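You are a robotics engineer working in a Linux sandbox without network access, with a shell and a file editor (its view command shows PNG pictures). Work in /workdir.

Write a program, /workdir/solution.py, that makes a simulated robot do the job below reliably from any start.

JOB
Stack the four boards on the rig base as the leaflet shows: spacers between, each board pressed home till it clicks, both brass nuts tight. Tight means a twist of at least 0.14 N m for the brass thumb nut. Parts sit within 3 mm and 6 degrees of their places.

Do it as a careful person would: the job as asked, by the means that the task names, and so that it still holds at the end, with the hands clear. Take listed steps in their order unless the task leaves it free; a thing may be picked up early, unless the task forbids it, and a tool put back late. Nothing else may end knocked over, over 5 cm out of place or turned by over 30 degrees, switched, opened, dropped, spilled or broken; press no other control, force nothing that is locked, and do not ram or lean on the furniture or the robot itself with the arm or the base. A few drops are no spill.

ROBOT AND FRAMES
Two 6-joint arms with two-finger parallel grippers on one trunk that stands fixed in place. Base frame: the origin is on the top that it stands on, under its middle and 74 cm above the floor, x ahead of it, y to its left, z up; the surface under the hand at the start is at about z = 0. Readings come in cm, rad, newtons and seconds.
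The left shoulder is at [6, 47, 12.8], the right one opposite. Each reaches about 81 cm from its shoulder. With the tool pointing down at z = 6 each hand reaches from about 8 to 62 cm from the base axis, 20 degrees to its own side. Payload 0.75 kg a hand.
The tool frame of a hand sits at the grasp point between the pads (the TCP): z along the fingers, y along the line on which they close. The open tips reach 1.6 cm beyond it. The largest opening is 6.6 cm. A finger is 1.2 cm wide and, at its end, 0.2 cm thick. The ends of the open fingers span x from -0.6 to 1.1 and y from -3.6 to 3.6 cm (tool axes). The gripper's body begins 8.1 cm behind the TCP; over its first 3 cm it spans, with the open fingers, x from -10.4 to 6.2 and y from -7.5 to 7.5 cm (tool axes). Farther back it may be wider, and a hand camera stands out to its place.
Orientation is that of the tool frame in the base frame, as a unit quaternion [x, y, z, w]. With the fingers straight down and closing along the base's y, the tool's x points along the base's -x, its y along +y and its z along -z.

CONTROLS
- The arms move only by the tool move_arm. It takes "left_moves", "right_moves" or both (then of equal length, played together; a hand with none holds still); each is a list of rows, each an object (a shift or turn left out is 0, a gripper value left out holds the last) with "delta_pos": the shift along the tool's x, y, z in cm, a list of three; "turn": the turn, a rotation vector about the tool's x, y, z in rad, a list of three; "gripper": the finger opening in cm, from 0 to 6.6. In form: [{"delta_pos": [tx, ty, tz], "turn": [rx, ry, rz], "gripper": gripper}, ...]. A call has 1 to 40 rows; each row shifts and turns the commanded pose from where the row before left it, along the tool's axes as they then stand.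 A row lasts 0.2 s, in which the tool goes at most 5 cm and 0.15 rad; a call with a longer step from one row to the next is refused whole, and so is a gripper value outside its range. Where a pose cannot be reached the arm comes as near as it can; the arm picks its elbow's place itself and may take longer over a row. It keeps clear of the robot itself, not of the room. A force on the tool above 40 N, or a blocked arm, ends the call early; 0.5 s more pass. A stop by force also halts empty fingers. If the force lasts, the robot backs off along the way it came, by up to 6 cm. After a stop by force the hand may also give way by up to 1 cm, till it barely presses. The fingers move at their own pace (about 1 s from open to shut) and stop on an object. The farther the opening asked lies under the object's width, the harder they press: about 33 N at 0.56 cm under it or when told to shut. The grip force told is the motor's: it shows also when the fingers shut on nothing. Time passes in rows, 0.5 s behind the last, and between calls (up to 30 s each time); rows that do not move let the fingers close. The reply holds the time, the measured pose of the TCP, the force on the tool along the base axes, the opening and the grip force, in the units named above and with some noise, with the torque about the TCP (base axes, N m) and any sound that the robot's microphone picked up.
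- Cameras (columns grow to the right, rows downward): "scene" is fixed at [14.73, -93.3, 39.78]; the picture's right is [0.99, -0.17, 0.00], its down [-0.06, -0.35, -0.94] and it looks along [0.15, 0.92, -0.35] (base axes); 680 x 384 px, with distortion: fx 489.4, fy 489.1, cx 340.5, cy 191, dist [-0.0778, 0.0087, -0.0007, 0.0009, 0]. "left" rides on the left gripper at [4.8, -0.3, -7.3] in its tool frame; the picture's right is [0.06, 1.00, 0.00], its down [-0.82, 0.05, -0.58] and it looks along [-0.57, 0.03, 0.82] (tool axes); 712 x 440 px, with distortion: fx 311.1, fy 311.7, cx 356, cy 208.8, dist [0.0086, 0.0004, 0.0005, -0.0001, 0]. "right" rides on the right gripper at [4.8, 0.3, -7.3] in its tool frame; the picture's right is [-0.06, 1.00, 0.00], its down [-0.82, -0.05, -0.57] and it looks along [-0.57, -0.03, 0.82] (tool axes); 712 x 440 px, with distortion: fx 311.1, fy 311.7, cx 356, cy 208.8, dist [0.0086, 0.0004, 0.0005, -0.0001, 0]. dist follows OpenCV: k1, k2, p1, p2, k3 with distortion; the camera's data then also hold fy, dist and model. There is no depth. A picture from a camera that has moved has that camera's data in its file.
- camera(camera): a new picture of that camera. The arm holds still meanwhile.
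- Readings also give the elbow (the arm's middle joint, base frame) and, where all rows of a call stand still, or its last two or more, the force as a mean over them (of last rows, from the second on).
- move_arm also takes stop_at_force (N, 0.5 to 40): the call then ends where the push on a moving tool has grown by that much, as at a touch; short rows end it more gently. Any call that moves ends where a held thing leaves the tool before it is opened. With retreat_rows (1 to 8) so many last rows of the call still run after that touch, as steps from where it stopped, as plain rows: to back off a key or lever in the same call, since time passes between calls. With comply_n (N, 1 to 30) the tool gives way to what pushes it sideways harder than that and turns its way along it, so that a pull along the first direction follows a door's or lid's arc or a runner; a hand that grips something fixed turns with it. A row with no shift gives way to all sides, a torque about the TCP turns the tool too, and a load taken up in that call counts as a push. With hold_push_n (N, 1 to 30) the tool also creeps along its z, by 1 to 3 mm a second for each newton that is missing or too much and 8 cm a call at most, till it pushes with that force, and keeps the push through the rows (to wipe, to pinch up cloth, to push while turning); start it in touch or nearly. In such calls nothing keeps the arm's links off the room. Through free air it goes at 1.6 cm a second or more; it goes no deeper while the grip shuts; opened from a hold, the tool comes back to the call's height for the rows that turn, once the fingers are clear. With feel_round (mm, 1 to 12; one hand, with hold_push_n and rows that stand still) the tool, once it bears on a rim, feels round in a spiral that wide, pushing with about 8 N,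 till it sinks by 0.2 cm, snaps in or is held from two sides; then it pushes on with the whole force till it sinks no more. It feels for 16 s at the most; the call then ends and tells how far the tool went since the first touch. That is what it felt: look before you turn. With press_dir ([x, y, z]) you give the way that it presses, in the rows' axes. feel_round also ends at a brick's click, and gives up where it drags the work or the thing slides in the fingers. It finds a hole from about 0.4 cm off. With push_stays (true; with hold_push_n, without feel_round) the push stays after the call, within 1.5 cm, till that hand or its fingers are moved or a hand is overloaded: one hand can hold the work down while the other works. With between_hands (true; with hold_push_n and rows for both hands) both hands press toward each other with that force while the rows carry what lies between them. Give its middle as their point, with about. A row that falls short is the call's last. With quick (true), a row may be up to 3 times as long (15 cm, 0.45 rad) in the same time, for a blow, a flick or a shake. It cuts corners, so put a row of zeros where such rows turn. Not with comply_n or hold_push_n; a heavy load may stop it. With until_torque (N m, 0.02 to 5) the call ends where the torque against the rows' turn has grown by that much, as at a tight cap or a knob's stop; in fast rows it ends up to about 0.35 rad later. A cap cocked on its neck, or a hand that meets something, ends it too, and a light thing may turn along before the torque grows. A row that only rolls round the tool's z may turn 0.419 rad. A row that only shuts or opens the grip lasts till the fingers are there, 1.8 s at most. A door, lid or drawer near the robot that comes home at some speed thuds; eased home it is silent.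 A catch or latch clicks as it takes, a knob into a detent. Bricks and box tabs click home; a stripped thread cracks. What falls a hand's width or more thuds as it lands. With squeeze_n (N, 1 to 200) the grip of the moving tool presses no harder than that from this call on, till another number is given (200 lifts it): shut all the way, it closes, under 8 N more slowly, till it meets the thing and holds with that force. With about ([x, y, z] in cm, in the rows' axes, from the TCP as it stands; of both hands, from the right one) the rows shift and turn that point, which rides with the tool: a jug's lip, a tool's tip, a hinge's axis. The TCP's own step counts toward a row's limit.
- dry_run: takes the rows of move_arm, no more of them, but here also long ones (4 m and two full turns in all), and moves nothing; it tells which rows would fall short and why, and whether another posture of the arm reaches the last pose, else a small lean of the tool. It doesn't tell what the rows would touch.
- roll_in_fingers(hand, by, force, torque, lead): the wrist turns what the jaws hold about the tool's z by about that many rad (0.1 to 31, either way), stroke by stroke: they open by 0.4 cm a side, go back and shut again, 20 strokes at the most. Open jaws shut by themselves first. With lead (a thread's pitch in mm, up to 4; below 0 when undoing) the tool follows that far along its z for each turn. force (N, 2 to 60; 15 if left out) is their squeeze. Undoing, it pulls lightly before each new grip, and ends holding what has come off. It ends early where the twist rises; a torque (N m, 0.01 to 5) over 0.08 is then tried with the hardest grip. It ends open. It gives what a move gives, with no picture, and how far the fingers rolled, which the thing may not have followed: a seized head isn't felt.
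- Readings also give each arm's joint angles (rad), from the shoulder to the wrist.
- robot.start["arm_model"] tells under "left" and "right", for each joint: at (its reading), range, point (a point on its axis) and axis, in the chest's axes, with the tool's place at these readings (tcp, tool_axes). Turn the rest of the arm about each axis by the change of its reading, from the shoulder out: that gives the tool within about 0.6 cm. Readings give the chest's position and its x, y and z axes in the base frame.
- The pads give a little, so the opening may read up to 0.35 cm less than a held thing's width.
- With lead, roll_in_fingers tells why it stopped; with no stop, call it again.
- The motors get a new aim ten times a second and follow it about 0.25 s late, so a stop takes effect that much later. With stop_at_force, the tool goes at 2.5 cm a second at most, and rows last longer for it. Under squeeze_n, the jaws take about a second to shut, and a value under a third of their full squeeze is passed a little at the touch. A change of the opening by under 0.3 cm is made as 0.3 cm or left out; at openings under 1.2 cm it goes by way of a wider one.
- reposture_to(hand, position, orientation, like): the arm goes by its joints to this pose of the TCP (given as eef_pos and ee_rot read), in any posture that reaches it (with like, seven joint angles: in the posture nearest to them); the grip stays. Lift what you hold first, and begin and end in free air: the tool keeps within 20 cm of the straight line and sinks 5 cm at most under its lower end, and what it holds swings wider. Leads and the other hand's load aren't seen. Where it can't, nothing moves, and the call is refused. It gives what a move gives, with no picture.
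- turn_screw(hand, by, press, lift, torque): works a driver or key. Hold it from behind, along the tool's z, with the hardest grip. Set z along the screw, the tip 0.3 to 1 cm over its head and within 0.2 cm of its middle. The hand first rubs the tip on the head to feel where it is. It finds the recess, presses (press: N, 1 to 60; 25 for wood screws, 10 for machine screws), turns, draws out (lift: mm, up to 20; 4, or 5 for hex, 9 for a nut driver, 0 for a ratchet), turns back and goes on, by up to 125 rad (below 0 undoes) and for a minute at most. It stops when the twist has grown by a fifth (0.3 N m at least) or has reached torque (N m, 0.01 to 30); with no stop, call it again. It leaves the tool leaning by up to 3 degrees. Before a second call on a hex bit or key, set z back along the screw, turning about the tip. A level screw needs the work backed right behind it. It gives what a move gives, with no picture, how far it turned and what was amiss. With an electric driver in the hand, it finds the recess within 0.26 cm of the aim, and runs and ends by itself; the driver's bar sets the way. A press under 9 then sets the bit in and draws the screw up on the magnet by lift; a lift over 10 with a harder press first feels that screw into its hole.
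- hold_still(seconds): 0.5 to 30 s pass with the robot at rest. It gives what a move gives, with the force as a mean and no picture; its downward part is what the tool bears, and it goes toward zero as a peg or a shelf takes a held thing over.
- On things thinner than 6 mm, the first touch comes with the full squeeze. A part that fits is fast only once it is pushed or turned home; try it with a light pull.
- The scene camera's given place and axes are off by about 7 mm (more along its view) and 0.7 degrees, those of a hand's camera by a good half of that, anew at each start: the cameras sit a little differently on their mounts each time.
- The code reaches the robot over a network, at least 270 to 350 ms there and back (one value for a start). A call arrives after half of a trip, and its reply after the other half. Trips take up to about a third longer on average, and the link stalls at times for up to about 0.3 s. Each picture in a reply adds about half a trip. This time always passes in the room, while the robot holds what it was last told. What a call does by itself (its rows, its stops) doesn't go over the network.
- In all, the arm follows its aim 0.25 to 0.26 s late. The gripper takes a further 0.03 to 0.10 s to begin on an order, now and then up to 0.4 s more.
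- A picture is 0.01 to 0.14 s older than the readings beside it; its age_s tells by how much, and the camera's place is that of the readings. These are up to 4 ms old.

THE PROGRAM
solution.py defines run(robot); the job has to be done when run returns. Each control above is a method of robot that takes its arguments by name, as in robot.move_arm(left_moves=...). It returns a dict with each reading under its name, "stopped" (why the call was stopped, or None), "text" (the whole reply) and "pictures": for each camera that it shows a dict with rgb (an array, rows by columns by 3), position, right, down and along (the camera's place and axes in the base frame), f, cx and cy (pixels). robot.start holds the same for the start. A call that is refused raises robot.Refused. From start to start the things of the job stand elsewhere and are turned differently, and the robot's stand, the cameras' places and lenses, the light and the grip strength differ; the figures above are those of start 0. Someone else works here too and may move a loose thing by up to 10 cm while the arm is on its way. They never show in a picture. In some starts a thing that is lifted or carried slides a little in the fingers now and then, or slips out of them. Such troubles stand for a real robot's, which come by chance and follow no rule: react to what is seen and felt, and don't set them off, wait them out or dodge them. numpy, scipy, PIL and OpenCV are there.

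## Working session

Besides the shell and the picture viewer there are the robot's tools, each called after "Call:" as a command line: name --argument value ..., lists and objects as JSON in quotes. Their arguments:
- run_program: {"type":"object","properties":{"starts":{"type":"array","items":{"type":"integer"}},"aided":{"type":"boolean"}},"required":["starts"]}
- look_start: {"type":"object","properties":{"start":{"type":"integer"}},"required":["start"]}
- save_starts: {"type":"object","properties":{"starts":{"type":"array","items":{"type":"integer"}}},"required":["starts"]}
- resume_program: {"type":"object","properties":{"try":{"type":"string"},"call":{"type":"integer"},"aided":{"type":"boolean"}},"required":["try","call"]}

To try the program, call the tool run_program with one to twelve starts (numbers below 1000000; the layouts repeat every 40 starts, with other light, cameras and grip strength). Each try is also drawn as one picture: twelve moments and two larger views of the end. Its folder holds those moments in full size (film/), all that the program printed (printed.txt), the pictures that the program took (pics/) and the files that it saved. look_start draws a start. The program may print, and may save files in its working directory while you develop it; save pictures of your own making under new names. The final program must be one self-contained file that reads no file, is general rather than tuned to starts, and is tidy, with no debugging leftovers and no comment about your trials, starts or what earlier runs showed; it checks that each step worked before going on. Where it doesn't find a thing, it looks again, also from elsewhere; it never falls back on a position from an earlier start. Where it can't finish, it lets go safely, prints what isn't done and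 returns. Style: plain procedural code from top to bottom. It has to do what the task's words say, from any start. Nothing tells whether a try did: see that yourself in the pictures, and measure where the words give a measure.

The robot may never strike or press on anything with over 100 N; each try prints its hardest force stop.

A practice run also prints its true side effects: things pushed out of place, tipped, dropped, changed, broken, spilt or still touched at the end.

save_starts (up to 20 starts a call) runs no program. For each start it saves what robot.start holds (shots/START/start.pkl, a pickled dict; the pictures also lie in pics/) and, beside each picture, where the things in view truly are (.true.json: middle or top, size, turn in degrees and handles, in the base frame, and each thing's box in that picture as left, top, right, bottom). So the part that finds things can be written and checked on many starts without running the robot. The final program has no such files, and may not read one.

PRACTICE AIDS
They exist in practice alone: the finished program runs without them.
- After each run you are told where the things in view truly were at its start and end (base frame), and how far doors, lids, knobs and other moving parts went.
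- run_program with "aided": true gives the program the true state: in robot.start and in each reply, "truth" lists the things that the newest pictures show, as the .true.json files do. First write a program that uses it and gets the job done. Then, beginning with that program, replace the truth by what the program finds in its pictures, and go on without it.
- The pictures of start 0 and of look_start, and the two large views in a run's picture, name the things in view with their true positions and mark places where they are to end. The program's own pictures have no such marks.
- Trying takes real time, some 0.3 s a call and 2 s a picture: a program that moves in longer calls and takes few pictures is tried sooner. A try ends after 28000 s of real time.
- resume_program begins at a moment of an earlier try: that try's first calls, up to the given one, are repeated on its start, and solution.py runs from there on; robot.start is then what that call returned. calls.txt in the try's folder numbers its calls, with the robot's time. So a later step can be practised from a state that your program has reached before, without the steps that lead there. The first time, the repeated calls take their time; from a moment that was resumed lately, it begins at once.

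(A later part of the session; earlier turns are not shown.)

```bash
cd /workdir; cat src/f_run.py; cat exp/e15.py; ls exp; ls src
```

```text
# ---------------------------------------------------------------- onto the rods

def rod_place(rod, height):
    return S["rig"] @ flat(HOLE_X, rod * HOLE_Y, 0, height)


def hand_for(held, rod, height):
    """The hand pose that puts its load on a rod (0: on both), with the load's underside at this height."""
    place = rod_place(rod, height) if rod else lifted(S["rig"], height + BOARD_THICK)
    return place @ inverse(held)


def depth_of(held):
    """How far the load's underside is below the rods' tips."""
    return ROD_TOP - (tool() @ held)[2, 3] + (BOARD_THICK if S["load"] in ORDER else 0)


def offset_of(held, rod):
    """How far the load is sideways from where its rod (0: both) is taken to be."""
    return np.hypot(*gap(hand_for(held, rod, ROD_TOP) @ held, tool() @ held)[:2])


def hover(robot, held, rod):
    """Carry the load to above its rod (0: both), and measure load and rig on the way. Gives the load's pose in the
    tool's frame, and whether all looks well: both were seen, and a round part has not slid down the fingers."""
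    if not rod:  # a board hides the rig below it
        aside = carry(S["rig"], [-18, 0, 21])
        yaw = max(polar(hand_for(held, rod, ROD_TOP))[3], polar(pose(aside))[0] - 2.7)
        fly(robot, within_reach(hand(aside, yaw) @ pose(3 * X)))
        view, before = look(robot), S["rig"]
        held, _ = track_load(view, held)
        well = track_rig(view, held)
        if np.hypot(*gap(S["rig"], before)[:2]) < 0.2:  # it has not moved, and the last look from above was the finer one
            S["rig"] = before
    fly(robot, hand_for(held, rod, ROD_TOP + 1.5))
    view = look(robot)
    now, seen = track_load(view, held)
    if rod:
        well = track_rig(view, now) and now[0, 3] < held[0, 3] + 0.2
    return now, seen and well


def thread(robot, held, rod):
    """Slip the load over the tip of a rod (0: of both), by feel if need be. Tells whether it went on."""
    bearing = polar(S["rig"])[0]
    short = flat(-0.06 * np.cos(bearing), -0.06 * np.sin(bearing), 0)  # the arm yields outward where the load meets a rim
    creep(robot, short @ hand_for(held, rod, ROD_TOP + 0.8))
    settle(robot, short @ hand_for(held, rod, ROD_TOP + 0.35), 0.05)
    trace("aligned", gap(hand_for(held, rod, ROD_TOP + 0.35), tool()))
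    creep(robot, short @ hand_for(held, rod, ROD_TOP - (0.4 if S["load"] == "nut" else 0.6)), 0.3)
    trace("down", gap(hand_for(held, rod, ROD_TOP), tool()))
    if 0.1 < depth_of(held) < 0.28 and offset_of(held, rod) < 0.3:
        creep(robot, lifted(tool(), -0.4), 0.3)
        trace("further", gap(hand_for(held, rod, ROD_TOP), tool()))
    if depth_of(held) < 0.28:
        reply = press_down(robot, 5, feel_round=3)
        for _ in range(3):
            if not reply["stopped"]:  # only a stop brings the command back from the search to where the hand is
                reply = move(robot, rows_along([S["read"], lifted(S["read"], -0.4)]), stop_at_force=0.5)
        trace("felt", gap(hand_for(held, rod, ROD_TOP), tool()))
    if depth_of(held) < 0.28 or offset_of(held, rod) > min(depth_of(held), 0.55):
        return False
    if rod:
        return True
    now, _ = track_load(look(robot), held)  # a board that only one rod has entered tilts between the fingers
    return abs(gap(now, held)[4]) < 0.06


def deliver(robot, kind, rod, wary):
    """Fetch a part, thread it on its rod (0: on both), lower it and let go; or else put it back and tell False."""
    held = pick(robot, kind)
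    if rod and joints_for(hand_for(held, rod, ROD_TOP + 2)) is None:
        held = held @ flat(0, 0, np.pi)
    held, well = hover(robot, held, rod)
    if (well or not wary) and thread(robot, held, rod):
        creep(robot, hand_for(held, rod, seat_of(kind) + {"nut": 0, "spacer": 0.1}.get(kind, 0.4)))
        trace("seated", gap(hand_for(held, rod, seat_of(kind)), tool()))
        if depth_of(held) > ROD_TOP - seat_of(kind) - 1.1:
            return True
    trace("PUT BACK")
    put_back(robot)
    locate_rig(robot)
    return False


def seat_of(kind):
    """The height at which the underside of the next part of this kind comes to rest."""
    return THREAD_TOP if kind == "nut" else stack_top() + (kind in ORDER) * ROUND["spacer"]["high"]


def is_in_place(robot, kind, rod):
    """Whether a part of this kind is seen on its rod (0: on both), from one side or another."""
    yaw = polar(tool())[3]
    for yaw in (yaw, wrap(yaw + 0.7), wrap(yaw - 0.7)):
        place = rod_place(rod, seat_of(kind)) if rod else lifted(S["rig"], seat_of(kind) + BOARD_THICK + 0.15)
        fly(robot, within_reach(looking_at(place[:3, 3] + Z, SAFE, yaw, 0, 0.28)))
        view = look(robot)
        if kind == "spacer":
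            track_rig(view)
            face = circle(rod_place(rod, seat_of(kind) + ROUND[kind]["high"])[:3, 3], 0.43, GREY, 12)[:, :3]
            trace("spacer", colour_names(view, face).count("white"))
            seen = colour_names(view, face).count("white") >= 7
        elif kind == "nut":
            seen = find_round(view, kind, place) is not None
        else:
            fit = fit_outline(view, view["camera"], board_outline(kind), place, [0.3, 0.3, 0.3, 0.03, 0.03, 0.05], (10, 7, 5, 3, 2, 2))
            trace("board", fit[1], fit[2], gap(fit[0], place))
            seen = fit[1] > 0.6 and fit[2] > 25
        if seen:
            return True
    return False


def put_on(robot, kind, rod):
    """Get a part of this kind onto its rod (0: onto both), and see that it is there."""
    wary = True
    for _ in range(6):
        try:
            if not deliver(robot, kind, rod, wary):
                wary = False
                continue
        except Lost:
            trace("LOST", tool()[:3, 3])
        let_go = tool()
        over_rig = on_rig(let_go)
        set_fingers(robot, min(grip_of(kind)[2], ROUND[kind]["r"] * 2 + 1) if rod else OPEN)
        rise(robot, max(ROD_TOP + 2.5 - let_go[2, 3], 2) if over_rig else 2)
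        if over_rig and is_in_place(robot, kind, rod):
            return
        seek_again(robot, let_go)
    raise Failed(f"the {kind} did not go onto its rod")


def press_home(robot, colour):
    """Press the top board down with the fingertips, harder step by step till it clicks."""
    yaw = across(S["rig"], polar(tool())[3])
    for place in (colour, "headers", colour, "headers"):
        x, opening = PRESS_AT[place]
        spot = hand(carry(S["rig"], [x, 0, stack_top() + 0.9 + 0.6 * (place == "headers")]), yaw) @ pose([-0.4, 0, -TIP])
        set_fingers(robot, opening)
        fly(robot, lifted(spot, 1))
        settle(robot, spot, 0.08, 4)
        for force in range(15, 31, 3):
            if not S["clicks"]:
                press_down(robot, force, 8)
                trace("pressed", force, 0, S["clicks"], gap(lifted(spot, -0.9), tool()))
        rise(robot, 3)
        if S["clicks"]:
            return
        locate_rig(robot)
    raise Failed(f"the {colour} board did not click")


# ---------------------------------------------------------------- the nuts

def roll_rows(angle, step):
    """Rows that roll the wrist to this angle, slowly at first."""
    rest = angle - S["q"][5]
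    sizes = np.minimum(0.3 * np.arange(1, int(abs(rest) / step) + 4), 1)
    return [{"turn": [0, 0, rest * size / sizes.sum()]} for size in sizes]


def turn_nut(robot, torques, doubt):
    """One stroke of the wrist, pressing down lest the rig turn along. It goes inch by inch till so many steps in a
    row (doubt) have shown the nut to run free, then fast till the twist rises, then inch by inch again.
    Gives "free", "snug" or "tight"."""
    free, state = 0, "snug" if doubt > 2 else "free"
    while S["q"][5] < SWING + 0.1 and holds("nut"):
        reply = move(robot, [{"turn": [0, 0, 0.04]}] + [{}] * 3, hold_push_n=NUT_PUSH)
        torques.append(reply["right_ft_torque"][2])
        twists = torques - np.median(torques[:10])
        trace("inch", S["q"][5], twists[-1], tool()[2, 3])
        if (twists > TIGHT).sum() + 3 * (twists > 2 * TIGHT).sum() >= 7:
            return "tight"
        if twists[-1] > TIGHT:
            state, doubt = "snug", doubt and 12
        free = free + 1 if twists[-1] < SNUG else 0
        if not doubt and free == 4:  # the fingers have slid off the nut's flats
            break
        if doubt and free >= doubt:
            if not move(robot, roll_rows(SWING, 0.16), until_torque=SNUG, hold_push_n=NUT_PUSH)["stopped"]:
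                return "free"
            free, doubt, state = 0, 0, "snug"
    return state


def over(nut, height):
    """The hand pose at this height above a nut, at the wrist's present yaw."""
    return hand(nut[:3, 3] + height * Z, polar(tool())[3]) @ pose(-0.1 * X)


def tighten(robot, rod):
    """Screw the nut down stroke by stroke. For each the hand rolls back above the nut and centres on it anew."""
    nut, torques, state = rod_place(rod, THREAD_TOP - 0.1), [], "free"
    set_fingers(robot, 3.8)
    for _ in range(20):
        move(robot, roll_rows(-SWING, 0.4))
        S["aim"][5] = S["q"][5] - FRICTION[5]
        settle(robot, over(nut, NUT_GRIP + 1.8), 0.2, 4)
        seen = find_round(look(robot), "nut", nut)
        nut = nut if seen is None else seen
        settle(robot, over(nut, NUT_GRIP), 0.15, 4)
        move(robot, [dict(rows_along([S["read"], nudge(S["read"], -jacobian(S["q"]) @ trail())])[0], gripper=0)] + [{}] * 4)
        trace("grip", S["opening"], carry(inverse(tool()), nut[:3, 3]), tool()[2, 3])
        gripped = holds("nut")
        if gripped:
            state = turn_nut(robot, torques, 12 if state == "snug" else 2)
            nut[2, 3] = max(nut[2, 3] - 0.06, THREAD_TOP - 0.45)
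        trace("rolled", state, S["q"][5], S["opening"], carry(inverse(tool()), nut[:3, 3]), tool()[2, 3], [t['yaw'] for t in truths(robot, 'rig base')])
        move(robot, [{"delta_pos": [0, 0, -0.6 * gripped]}, {"gripper": 3.8}])
        S["aim"] = S["q"].copy()
        rise(robot, 2)
        if state == "tight":
            return
        if not gripped:
            locate_rig(robot)
            nut = rod_place(rod, nut[2, 3])
            fly(robot, hand(nut[:3, 3] + 5 * Z), 3.8)
    raise Failed("a nut did not get tight")


# ---------------------------------------------------------------- the job

def build(robot, steps):
    """Do the steps in their order, and strike each off the list once it is done."""
    park_left_arm(robot)
    for view in calibrate(robot):
        note_parts(view)
    survey(robot)
    while steps:
        kind, rod = steps[0]
        S["clicks"] = 0
        put_on(robot, kind, rod)
        if kind in ORDER:
            S["level"] += 1
            press_home(robot, kind)
        elif kind == "nut":
            tighten(robot, rod)
        steps.pop(0)


def withdraw(robot):
    """Set down whatever the hand still holds, and take the hand away from the work."""
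    if S["load"]:
        put_back(robot)
    if holds("nut"):
        set_fingers(robot, 3.8)
    fly(robot, hand([26, -36, 25]))
    set_fingers(robot, OPEN)


def run(robot):
    begin(robot)
    steps = [step for colour in ORDER for step in (("spacer", -1), ("spacer", 1), (colour, 0))] + [("nut", -1), ("nut", 1)]
    try:
        build(robot, steps)
        print("The four boards are stacked and clicked home, and both nuts are tight.")
    except (Failed, robot.Refused) as trouble:
        print(f"Stopped, because {trouble}. Not done:", ", ".join(f"{kind} {RODS[rod]}" for kind, rod in steps))
    try:
        withdraw(robot)
    except (Failed, Lost, robot.Refused) as trouble:
        print("The hand could not be taken clear:", trouble)

def run(robot):
    robot = restore(robot, '027_start141', 271)
    try: put_on(robot, 'white', 0); S['level'] += 1; press_home(robot, 'white')
    except Exception: LOG(traceback.format_exc()[-300:])
e1.py
e10.py
e11.py
e12.py
e13.py
e14.py
e15.py
e16.py
e2.py
e3.py
e4.py
e5.py
e6.py
e7.py
e8.py
e9.py
none.py
a_geom.py
b_edges.py
c_move.py
d_find.py
e_job.py
f_run.py
```

```bash
cd /workdir; cat src/a_geom.py src/c_move.py
```

```text
"""Stack four boards with spacers on the rig base and tighten the two brass nuts (right arm, hand camera).

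Lengths are in cm. Poses are 4 x 4 matrices. A "read" pose is what the motors report; a "true" pose is
that reading corrected by the calibration, which the program fits to its pictures of the rig.
"""
from itertools import product

import cv2
import numpy as np
from scipy.optimize import least_squares
from scipy.spatial.transform import Rotation

# The parts. Their own x points from the short header to the long one, y along the board, z up.
ORDER = ["green", "red", "blue", "white"]
RODS = {-1: "on the right rod", 1: "on the left rod", 0: "board"}
PLATE_HALF, PLATE_TOP = (4.6, 6.9), 1.2
RIG_HALF, RIG_TOP = (3.4, 5.8), 1.96
SCREW_AT, SCREW_R = (2.945, 5.345, 2.03), 0.226
HOLE_X, HOLE_Y, HOLE_R, RING_R = -0.6, 4.2, 0.285, 0.525
ROD_TOP, THREAD_TOP = 9.6, 9.05
BOARD_HALF, BOARD_THICK, BOARD_LYING, HEADER_HIGH = (2.8, 5.0), 0.16, 1.26, 1.05
# The x and the fingers' opening at which their tips bear on flat places of each board, and on its two headers.
PRESS_AT = {"green": (0.3, 0), "red": (-0.1, 1.7), "blue": (0.15, 1.9), "white": (0, 0), "headers": (-0.05, 4.85)}
# Radius, bore, height, the height of the widest part's lower edge, and the tilts at which a fallen one can rest.
ROUND = {"spacer": dict(r=0.6, bore=0.26, high=1.5, hem=0.0, tilts=[np.pi / 2]),
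         "nut": dict(r=1.27, bore=0.27, high=1.7, hem=0.78, tilts=[0.91, np.pi / 2])}
COLLAR_R = 0.5
LEVEL = ROUND["spacer"]["high"] + BOARD_THICK

# The hand and the arm.
TIP, OPEN = 1.6, 6.6
FINGER = np.array([[0.92, 0, 1.53], [0.92, 0.16, 1.53], [-0.09, 0, 1.53], [2.23, 3.52, -5.5], [-2.9, 0.7, -5.5]])  # its hull
BODY = np.array([[0, 0, 0], [3.7, -7.4, -5], [3.7, 0, -5], [3.7, 7.4, -5], [6.2, 0, -8], [-10.4, 0, -10]])  # the TCP and corners
FOOT_R, FOOT_TOP, MAST_R = 11.2, 10.0, 5.0
SAFE = 14.0  # at this height the hand and its load clear the rods
JOINTS = [0, 1, 3, 4, 5, 6]
FRICTION = np.array([5, 10, 8, 2, 3, 5]) / 1000  # how far each joint trails its command, in rad
# How large the calibration's numbers may be: joint offsets, the camera's shift and turn on its mount, joint sag.
NUMBER_SPREAD = np.r_[1e-6, 0.012, 0.012, [0.035] * 3, [0.4] * 3, [0.008] * 3, 1e-6, 0.005, 0.005, 0.04, 0.03, 1e-6]
X, Y, Z = np.eye(3)
# Places on the table at which the camera is aimed when it seeks things.
TABLE = [np.array([x, y, 0.0]) for x, y in [
    (19, -24), (19, -10), (16, -34), (27, -36), (27, -4), (37, -34), (38, -6), (19, -45), (9, -34), (15, 0), (10, -20), (30, -50),
    (25, 8), (36, 6), (44, -46), (17, -54), (44, -20), (25, -44), (25, -55), (47, -5), (48, -35), (28, -26), (36, -14), (38, -45)]]

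# Turning a nut: the hand's height over its underside, the push on it in N, and the wrist's swing each way.
NUT_GRIP, NUT_PUSH, SWING = 2.4, 6, 2.85
SNUG, TIGHT = 0.09, 0.17  # twists in N m beyond the wrist's friction

S = {}  # what is known of this run: readings, calibration, the rig and the parts


class Failed(Exception):
    """A step that could not be done."""


class Lost(Exception):
    """The part that the hand held has left it."""


# ---------------------------------------------------------------- poses

def rot(vector):
    return cv2.Rodrigues(np.array(vector, float))[0]


def rotvec(matrix):
    skew = np.array([matrix[2, 1] - matrix[1, 2], matrix[0, 2] - matrix[2, 0], matrix[1, 0] - matrix[0, 1]]) / 2
    sine, cosine = np.linalg.norm(skew), (np.trace(matrix) - 1) / 2
    if cosine < -0.99:
        return cv2.Rodrigues(np.ascontiguousarray(matrix))[0].ravel()
    return skew * (np.arctan2(sine, cosine) / sine if sine > 1e-12 else 1.0)


def pose(position=(0, 0, 0), axes=np.eye(3)):
    result = np.eye(4)
    result[:3, :3], result[:3, 3] = axes, position
    return result


def inverse(T):
    return pose(-T[:3, :3].T @ T[:3, 3], T[:3, :3].T)


def carry(T, points):
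    return np.asarray(points, float) @ T[:3, :3].T + T[:3, 3]


def nudge(T, step):
    """T shifted by step[:3] and turned about its own origin by step[3:], both along the outer axes."""
    return pose(T[:3, 3] + step[:3], rot(step[3:]) @ T[:3, :3])


def gap(goal, T):
    """The step by which nudge takes T to goal."""
    return np.r_[goal[:3, 3] - T[:3, 3], rotvec(goal[:3, :3] @ T[:3, :3].T)]


def lifted(T, height):
    return pose(T[:3, 3] + height * Z, T[:3, :3])


def flat(x, y, yaw, z=0.0):
    return pose([x, y, z], rot(yaw * Z))


def yaw_of(T):
    return np.arctan2(T[1, 0], T[0, 0])


def wrap(angle):
    return (angle + np.pi) % (2 * np.pi) - np.pi


def hand(position, yaw=0.0, lean=0.0):
    """A tool pose with the fingers down, the camera looking toward yaw, the fingers leant that way by lean."""
    return pose(position, rot(yaw * Z) @ rot((np.pi - lean) * Y))


# ---------------------------------------------------------------- the arm's model

def chain(q):
    """The joints' axes and points, and the read tool pose, at the six joint angles q."""
    model, T, axes, points = S["arm"], S["chest"], [], []
    for j, angle in zip(JOINTS, q):
        axis, point = np.array(model["axis"][j]) / np.linalg.norm(model["axis"][j]), np.array(model["point"][j])
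        axes.append(T[:3, :3] @ axis)
        points.append(carry(T, point))
        turn = rot(axis * (angle - model["at"][j]))
        T = T @ pose(point - turn @ point, turn)
    u, _, vt = np.linalg.svd(np.array(model["tool_axes"]).T)
    return np.array(axes), np.array(points), T @ pose(model["tcp"], u @ vt)


def jacobian(q):
    axes, points, tool = chain(q)
    return np.vstack([np.cross(axes, tool[:3, 3] - points).T, axes.T])


def link_data(q):
    """The joints' axes and points, and a measure of the torque that the arm's weight puts on each."""
    axes, points, tool = chain(q)
    masses = [(points[2], 0.7, 2), (points[3], 0.6, 3), (carry(tool, [-0.7, 0, -12]), 1.0, 6)]
    load = [sum(mass * np.cross(place - points[j], -Z) @ axes[j] for place, mass, joints in masses if j < joints)
            for j in range(6)]
    return axes, points, np.array(load) / 50


# ---------------------------------------------------------------- moving

def correction(links, numbers):
    """The pose that takes a read tool pose to the true one: each joint has an offset and sags under its load."""
    T = np.eye(4)
    for axis, point, angle in zip(links[0], links[1], numbers[:6] + numbers[12:] * links[2]):
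        turn = rot(axis * angle)
        T = T @ pose(point - turn @ point, turn)
    return T


def read_pose(reply, arm):
    return pose(reply[arm + "_eef_pos"], Rotation.from_quat(reply[arm + "_ee_rot"]).as_matrix())


def note(reply):
    S["reply"], S["opening"], S["read"] = reply, reply["right_opening"], read_pose(reply, "right")
    S["q"] = np.array(reply["right_joint angles"])[JOINTS]
    S["links"] = link_data(S["q"])
    S["clicks"] += "snap" in reply.get("heard", "")
    return reply


def tool():
    return correction(S["links"], S["numbers"]) @ S["read"]


def polar(T):
    """Bearing and distance from the shoulder, height, and the hand's yaw as the wrist can reach it."""
    dx, dy = T[:2, 3] - S["shoulder"][:2]
    bearing = np.arctan2(dy, dx)
    return np.array([bearing, np.hypot(dx, dy), T[2, 3], bearing + wrap(np.arctan2(-T[0, 1], T[1, 1]) - bearing)])


def joints_for(goal):
    """The joint readings at which the tool truly stands at goal, or None if it is out of reach."""
    bearing, _, _, yaw = polar(goal)
    q, limits = np.array([bearing, 0.3, 1.4, 0, 1.6, bearing - yaw]), np.array(S["arm"]["range"])[JOINTS]
    for _ in range(25):
        miss = gap(goal, correction(link_data(q), S["numbers"]) @ chain(q)[2])
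        if np.abs(miss).max() < 1e-3:
            return q if (q > limits[:, 0] + 0.08).all() and (q < limits[:, 1] - 0.08).all() and q[2] > 0.3 else None
        step = np.linalg.lstsq(jacobian(q), miss, rcond=None)[0]
        q = q + step / max(1, 2 * np.abs(step).max())
    return None


def reachable(goal):
    """Whether the arm can take this pose, with the gripper clear of the arm's foot and of the mast."""
    q = joints_for(goal)
    if q is None:
        return False
    points = carry(chain(q)[2], BODY)
    from_foot, from_mast = (np.hypot(*(points[:, :2] - post[:2]).T) for post in (S["shoulder"], S["chest"][:3, 3]))
    return (from_foot + np.maximum(points[:, 2] - FOOT_TOP, 0)).min() > FOOT_R and from_foot[0] > FOOT_R + 1.2 and from_mast.min() > MAST_R


def within_reach(goal):
    """The goal, leant outward about the fingertips as little as it takes to reach it."""
    bearing = polar(goal)[0]
    for lean in np.arange(0, 0.9, 0.08):
        leant = nudge(goal, np.r_[0, 0, 0, lean * np.sin(bearing), -lean * np.cos(bearing), 0])
        if joints_for(leant) is not None:
            return leant
    raise Failed("a place is out of reach")


def sweep(start, end, pace):
    """Poses from start to end, round the shoulder, at most pace cm apart and eased in and out."""
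    a, b = polar(start), polar(end)
    upright = rot(-a[3] * Z) @ start[:3, :3]
    tilt = rotvec(rot(-b[3] * Z) @ end[:3, :3] @ upright.T)
    length = np.linalg.norm((b - a)[:3] * [max(a[1], b[1]), 1, 1])
    count = int(1.3 * max(length / pace, (abs(b[3] - a[3]) + np.linalg.norm(tilt)) / 0.14)) + 1
    poses = []
    for t in np.arange(1, count + 1) / count:
        t -= 0.28 * np.sin(2 * np.pi * t) / (2 * np.pi)
        bearing, distance, height, yaw = a + t * (b - a)
        place = S["shoulder"][:2] + distance * np.array([np.cos(bearing), np.sin(bearing)])
        poses.append(pose([*place, height], rot(yaw * Z) @ rot(t * tilt) @ upright))
    return poses


def rows_along(poses):
    steps = [inverse(a) @ b for a, b in zip(poses, poses[1:])]
    return [{"delta_pos": step[:3, 3].tolist(), "turn": rotvec(step[:3, :3]).tolist()} for step in steps]


def holds(kind):
    return -0.45 < S["opening"] - 2 * (ROUND[kind]["r"] if kind in ROUND else BOARD_HALF[0]) < 0.2


def move(robot, rows, **options):
    reply = note(robot.move_arm(right_moves=rows, **options))
    if reply["stopped"]:
        S["aim"] = S["q"] + FRICTION * [0, 1, 0, 0, 0, 0]  # the command is now the measured pose, below which the arm sags
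    if S["load"] and not holds(S["load"]):
        S["load"] = None
        raise Lost("a part left the fingers")
    return reply


def trail():
    """How far each joint still lags behind the angle at which it would come to rest."""
    return np.clip(S["aim"] - S["q"], -FRICTION, FRICTION)


def travel(robot, goals, pace=4.0, opening=None):
    """Go through these true poses, to within some millimetres. Tells whether it got there."""
    path, q, lag = [S["read"]], S["q"], trail()
    for goal in goals:
        before, q = q, joints_for(goal)
        if q is None:
            raise Failed("a place is out of reach")
        lag = np.clip(lag + q - before, -FRICTION, FRICTION)
        aim = nudge(inverse(correction(link_data(q), S["numbers"])) @ goal, jacobian(q) @ (lag - trail()))
        path += sweep(path[-1], aim, pace)
    rows = rows_along(path) + [{}]
    if opening is not None:
        rows[0]["gripper"] = opening
    for first in range(0, len(rows), 40):
        reply = move(robot, rows[first:first + 40])
        if reply["stopped"] or "out of reach" in reply["text"]:
            return False
    S["aim"] = S["q"] + lag
    return True


def fly(robot, goal, opening=None):
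    """Go to a true pose by way of a height at which the hand and its load clear the rods."""
    for _ in range(3):
        way = [within_reach(lifted(T, SAFE - T[2, 3])) for T in (tool(), goal) if T[2, 3] < SAFE - 0.5]
        if travel(robot, way + [goal], opening=opening):
            return
        if tool()[2, 3] > SAFE - 0.5:  # from the middle of its reach the arm has a better way
            creep(robot, pose([26, -26, SAFE + 2], tool()[:3, :3]), 2.5)
    raise Failed("the arm was stopped on its way")


def creep(robot, goal, pace=1.5, **options):
    """A short, straight move to a true pose, with allowance for the friction in each joint that turns about."""
    before, slopes = S["q"], jacobian(S["q"])
    ahead = link_data(before + np.clip(np.linalg.solve(slopes, gap(goal, tool())), -0.4, 0.4))
    step = gap(inverse(correction(ahead, S["numbers"])) @ goal, S["read"])
    change = np.linalg.solve(slopes, step)
    lag = np.where(np.abs(change) > 0.0006, np.sign(change) * FRICTION, trail())
    step = step + slopes @ (lag - trail())
    count = int(max(np.linalg.norm(step[:3]) / pace, np.linalg.norm(step[3:]) / 0.08)) + 1
    reply = move(robot, rows_along([nudge(S["read"], step * k / count) for k in range(count + 1)]) + [{}], **options)
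    if not reply["stopped"]:
        S["aim"] = lag + np.where((S["q"] - before) * np.sign(change) > 0.002, S["q"], before + change)
    return reply


def settle(robot, goal, within, tries=8):
    """Creep to a true pose till the hand is about that near to it sideways."""
    for k in range(tries):
        miss = gap(goal, tool())
        if np.hypot(*miss[:2]) < within + 0.015 * k and abs(miss[2]) < 0.2:
            return
        creep(robot, goal)


def rise(robot, height):
    """Lift the hand straight up, and see that it has got there."""
    goal = lifted(tool(), height)
    for _ in range(4):
        creep(robot, goal, 2.0)
        if tool()[2, 3] > goal[2, 3] - 0.7:
            return
    raise Failed("the hand could not be lifted")


def press_down(robot, force, rows=3, **options):
    """Sink straight down till the hand pushes with this force."""
    return move(robot, [{}] * rows, hold_push_n=force, press_dir=(-S["read"][2, :3]).tolist(), **options)


def set_fingers(robot, opening):
    S["load"] = None
    return move(robot, [{"gripper": opening}])


def park_left_arm(robot):
    for _ in range(3):
        here = read_pose(S["reply"], "left")
        if here[1, 3] > 33:
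            return
        aside = gap(hand([28, 42, max(here[2, 3], 23)]), here)
        note(robot.move_arm(left_moves=rows_along([nudge(here, aside * t) for t in np.linspace(0, 1, 22)])))
    raise Failed("the left arm could not be moved aside")


# ---------------------------------------------------------------- looking

def true_camera(view, numbers):
    return correction(view["links"], numbers) @ view["given"] @ inverse(S["mount"]) @ nudge(S["mount"], numbers[6:12])


def clear_of_fingers(view, margin):
    clear = np.zeros(view["rgb"].shape[:2], np.uint8)
    clear[4:-4, 4:-4] = 1
    for s in (-1, 1):
        corners = project(view, nudge(S["mount"], S["numbers"][6:12]), (FINGER + view["opening"] / 2 * Y) * [1, s, 1])
        hull = cv2.convexHull(np.vstack([corners, [view["cx"] + s * 1500, 1500]]).astype(np.int32))
        cv2.fillConvexPoly(clear, hull, 0)
        cv2.polylines(clear, [hull], True, 0, 2 * margin)
    return clear


def given_camera(picture):
    u, _, vt = np.linalg.svd(np.stack([picture["right"], picture["down"], picture["along"]], 1))
    return pose(picture["position"], u @ vt)


def look(robot):
    reply = robot.camera(camera="right")
    S["clicks"] += "snap" in reply.get("heard", "")
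    view = dict(reply["pictures"]["right"])
    view.update(rgb=view["rgb"].astype(np.float32), given=given_camera(view), links=S["links"], opening=S["opening"])
    view["camera"] = true_camera(view, S["numbers"])
    view["tool"] = correction(S["links"], S["numbers"]) @ view["given"] @ inverse(S["mount"])
    view["clear"] = clear_of_fingers(view, 5 if S["calibrated"] else 22)
    return view


def top_view(view, height, scale, centre=None, half=30.0):
    """The picture as seen from straight above on the plane at this height, with scale px to the cm.
    Gives it (rows along x, columns along y), where it is valid, and the x and y of its first pixel."""
    camera = view["camera"]
    centre = camera[:2, 3] + 0.35 * half * camera[:2, 2] if centre is None else np.array(centre[:2])
    steps = np.arange(-half, half, 1 / scale)
    grid = np.stack(np.meshgrid(centre[0] + steps, centre[1] + steps, [height], indexing="ij"), -1)[:, :, 0]
    pixels, rays = project(view, camera, grid), grid - camera[:3, 3]
    steep = -rays[..., 2] > 0.62 * np.linalg.norm(rays, axis=-1)
    valid = (sample(view["clear"], pixels, cv2.INTER_NEAREST) > 0) & steep & (rays @ camera[:3, 2] > 1)
    return sample(view["rgb"], pixels), valid, centre - half


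def peaks(score, count, spacing):
    tops = np.argwhere((score >= cv2.dilate(score, np.ones((spacing, spacing)))) & (score > 0))
    return tops[np.argsort(-score[tuple(tops.T)])[:count]]


def inside(x, y, half):
    return (np.abs(x) <= half[0]) & (np.abs(y) <= half[1])


def base_pattern(x, y):
    """Where the bare rig is bright (1) and dark (-1): the pale frame round the black board."""
    return inside(x, y, np.add(RIG_HALF, 1)) - 2 * inside(x, y, RIG_HALF)


def board_pattern(x, y):
    """Where any of the boards is bright (1) and dark (-1): its bare ends and corners, and its two headers."""
    headers = inside(x - 2.5, y, (0.3, 2.7)) | inside(x + 2.5, y, (0.3, 1.4))
    return 1 * (inside(x, y, BOARD_HALF) & (np.abs(y) > np.where(x < -2, 1.6, 3))) - headers


def seek_pattern(view, pattern, height, count):
    """The likeliest places (x, y, yaw) of a pattern that lies at this height."""
    scale, yaws, scores = 4, np.radians(np.arange(-180, 180, 7.5)), []
    image, valid, corner = top_view(view, height, scale)
    both = np.dstack([np.log(12 + image.max(2)) * valid, valid]).astype(np.float32)
    x, y = np.mgrid[-8 * scale:8 * scale + 1, -8 * scale:8 * scale + 1] / scale
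    for yaw in yaws:
        signs = pattern(x * np.cos(yaw) + y * np.sin(yaw), y * np.cos(yaw) - x * np.sin(yaw))
        bright, dark = (cv2.filter2D(both, -1, (signs == s) / (signs == s).sum(), borderType=cv2.BORDER_CONSTANT) for s in (1, -1))
        contrast = bright[..., 0] / (bright[..., 1] + 1e-3) - dark[..., 0] / (dark[..., 1] + 1e-3)
        scores.append(contrast * np.clip(2 * np.minimum(bright[..., 1], dark[..., 1]) - 0.7, 0, 1))
    return [(*(corner + top / scale), yaws[np.argmax([score[tuple(top)] for score in scores])])
            for top in peaks(np.max(scores, 0), count, 2 * scale + 1)]


# ---------------------------------------------------------------- the rig and the calibration

def stack_top():
    return RIG_TOP + S["level"] * LEVEL


def looking_at(place, height, yaw, lean=0.0, ahead=0.38):
    """The hand pose at this height whose camera sees the place at an angle ahead of the fingers' direction."""
    T = hand([0, 0, height], yaw, lean)
    eye, ray = carry(T, S["mount"][:3, 3] + S["numbers"][6:9]), T[:3, :3] @ [-np.sin(ahead), 0, np.cos(ahead)]
    T[:2, 3] = (place - eye - ray * (place[2] - eye[2]) / ray[2])[:2]
    return T


def look_down_on(robot, place):
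    """A picture from above of a place on the table and its surroundings, as steep as the arm's reach allows."""
    bearing = polar(pose(place))[0]
    for height, lean, ahead in [(24, 0, 0.2), (20, 0, 0.2), (18, -0.2, 0.3), (20, 0.1, 0.3), (17, 0.2, 0.3), (15, 0.35, 0.3), (15, 0.5, 0.35)]:
        goal = looking_at(place, height, bearing, lean, ahead)
        if reachable(goal):
            break
    fly(robot, within_reach(goal), OPEN)
    return look(robot)


def guess_rig(view):
    """Rough poses of the rig, by its top board if it has one. The bare rig has its front toward the robot."""
    if S["level"]:
        return [flat(*found) for found in seek_pattern(view, board_pattern, stack_top() + 0.6, 2)]
    return [flat(x, y, wrap(2 * yaw) / 2) for x, y, yaw in seek_pattern(view, base_pattern, RIG_TOP, 4)]


def find_rig(view):
    """The bare rig, without help from the calibration."""
    fits = [fit_outline(view, view["camera"], rig_outline(), guess @ flat(0, 0, turn), [1, 1, 1.5, 0.05, 0.05, 0.1], (10, 7, 5, 3, 2, 2))
            for guess in guess_rig(view) for turn in (-0.06, 0.06)]
    return max((fit for fit in fits if fit[1] > 0.6 and fit[2] > 90), key=lambda fit: fit[2], default=None)


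def add_sighting(view, fit):
    """Add a fit of the rig to the calibration, which is chosen so that all pictures show the rig in one place."""
    lever = np.eye(6)
    lever[:3, 3:] = -np.cross(np.eye(3), fit[0][:3, 3] - view["camera"][:3, 3])
    spread = np.linalg.inv(fit[3].T @ fit[3] + 1e-3 * np.eye(6)) + lever @ np.diag([0.02 ** 2] * 3 + [0.0008 ** 2] * 3) @ lever.T
    spread += np.diag(np.square([0, 0, 0.02, 0.005, 0.005, 0]))
    S["sightings"].append((view, inverse(view["camera"]) @ fit[0], np.linalg.cholesky(np.linalg.inv(spread)).T))

    def misses(unknowns):
        numbers, rig = unknowns[:18], flat(*unknowns[18:])
        rows = [weight @ gap(true_camera(shot, numbers) @ seen, rig) for shot, seen, weight in S["sightings"]]
        return np.concatenate([numbers / NUMBER_SPREAD] + rows)

    start = np.r_[S["numbers"], S["rig"][:2, 3], yaw_of(S["rig"])]
    best = least_squares(misses, start, loss="soft_l1", x_scale=np.r_[NUMBER_SPREAD, 0.3, 0.3, 0.02], max_nfev=15).x
    S["numbers"], S["rig"] = best[:18], flat(*best[18:])
    trace("calibration", len(S["sightings"]), np.sqrt(np.mean(misses(best)[18:] ** 2)), np.abs(misses(best)[18:]).max())


def calibrate(robot):
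    """Find the rig, then look at it from all sides and fit the joints' offsets and the camera's place."""
    for x, y in [(33, -20), (33, -8), (33, -32), (42, -20), (24, -20), (42, -8), (42, -32), (24, -8), (24, -32), (33, 4)]:
        fly(robot, within_reach(looking_at(np.array([x, y, 0.0]), 24, 0, ahead=0.3)), OPEN)
        view = look(robot)
        fit = find_rig(view)
        if fit:
            break
    else:
        raise Failed("the rig base was not found")
    S["rig"], views = flat(*fit[0][:2, 3], yaw_of(fit[0])), [view]
    add_sighting(view, fit)
    for height, yaw, lean in [(15, 0, 0), (14, 0.1, 0.45), (14, -0.8, 0.2), (14, -1.6, 0.4), (14, -1.6, -0.2), (14, 0, -0.4),
                              (14, 0.8, 0), (14, 1.6, 0.5), (14, 1.6, -0.1), (14, 2.6, 0), (14, 1.6, -0.5), (26, 0.8, -0.1)]:
        goal = looking_at(carry(S["rig"], RIG_TOP * Z), height, yaw, lean)
        if joints_for(goal) is None:
            continue
        fly(robot, goal)
        view = look(robot)
        views.append(view)
        fit = fit_outline(view, view["camera"], rig_outline(), S["rig"], [0.7, 0.7, 0.7, 0.04, 0.04, 0.05], (12, 8, 5, 3, 2, 2))
        fit = fit if fit[1] > 0.6 and fit[2] > 60 else find_rig(view)
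        if fit:
            add_sighting(view, fit)
    if len(S["sightings"]) < 6:
        raise Failed("the rig base was not seen well enough")
    S["calibrated"] = True
    for view in views:
        view["camera"] = true_camera(view, S["numbers"])
        view["clear"] = clear_of_fingers(view, 5)
    return views


def begin(robot):
    start = robot.start
    S.clear()
    S.update(arm=start["arm_model"]["right"], chest=pose(np.round(start["chest position"], 1), np.array(start["chest axes"]).T),
             numbers=np.zeros(18), sightings=[], calibrated=False, parts=[], missed=[], level=0, load=None, clicks=0)
    S["shoulder"] = carry(S["chest"], S["arm"]["point"][1])
    note(start)
    S["aim"], S["mount"] = S["q"], inverse(S["read"]) @ given_camera(start["pictures"]["right"])
```

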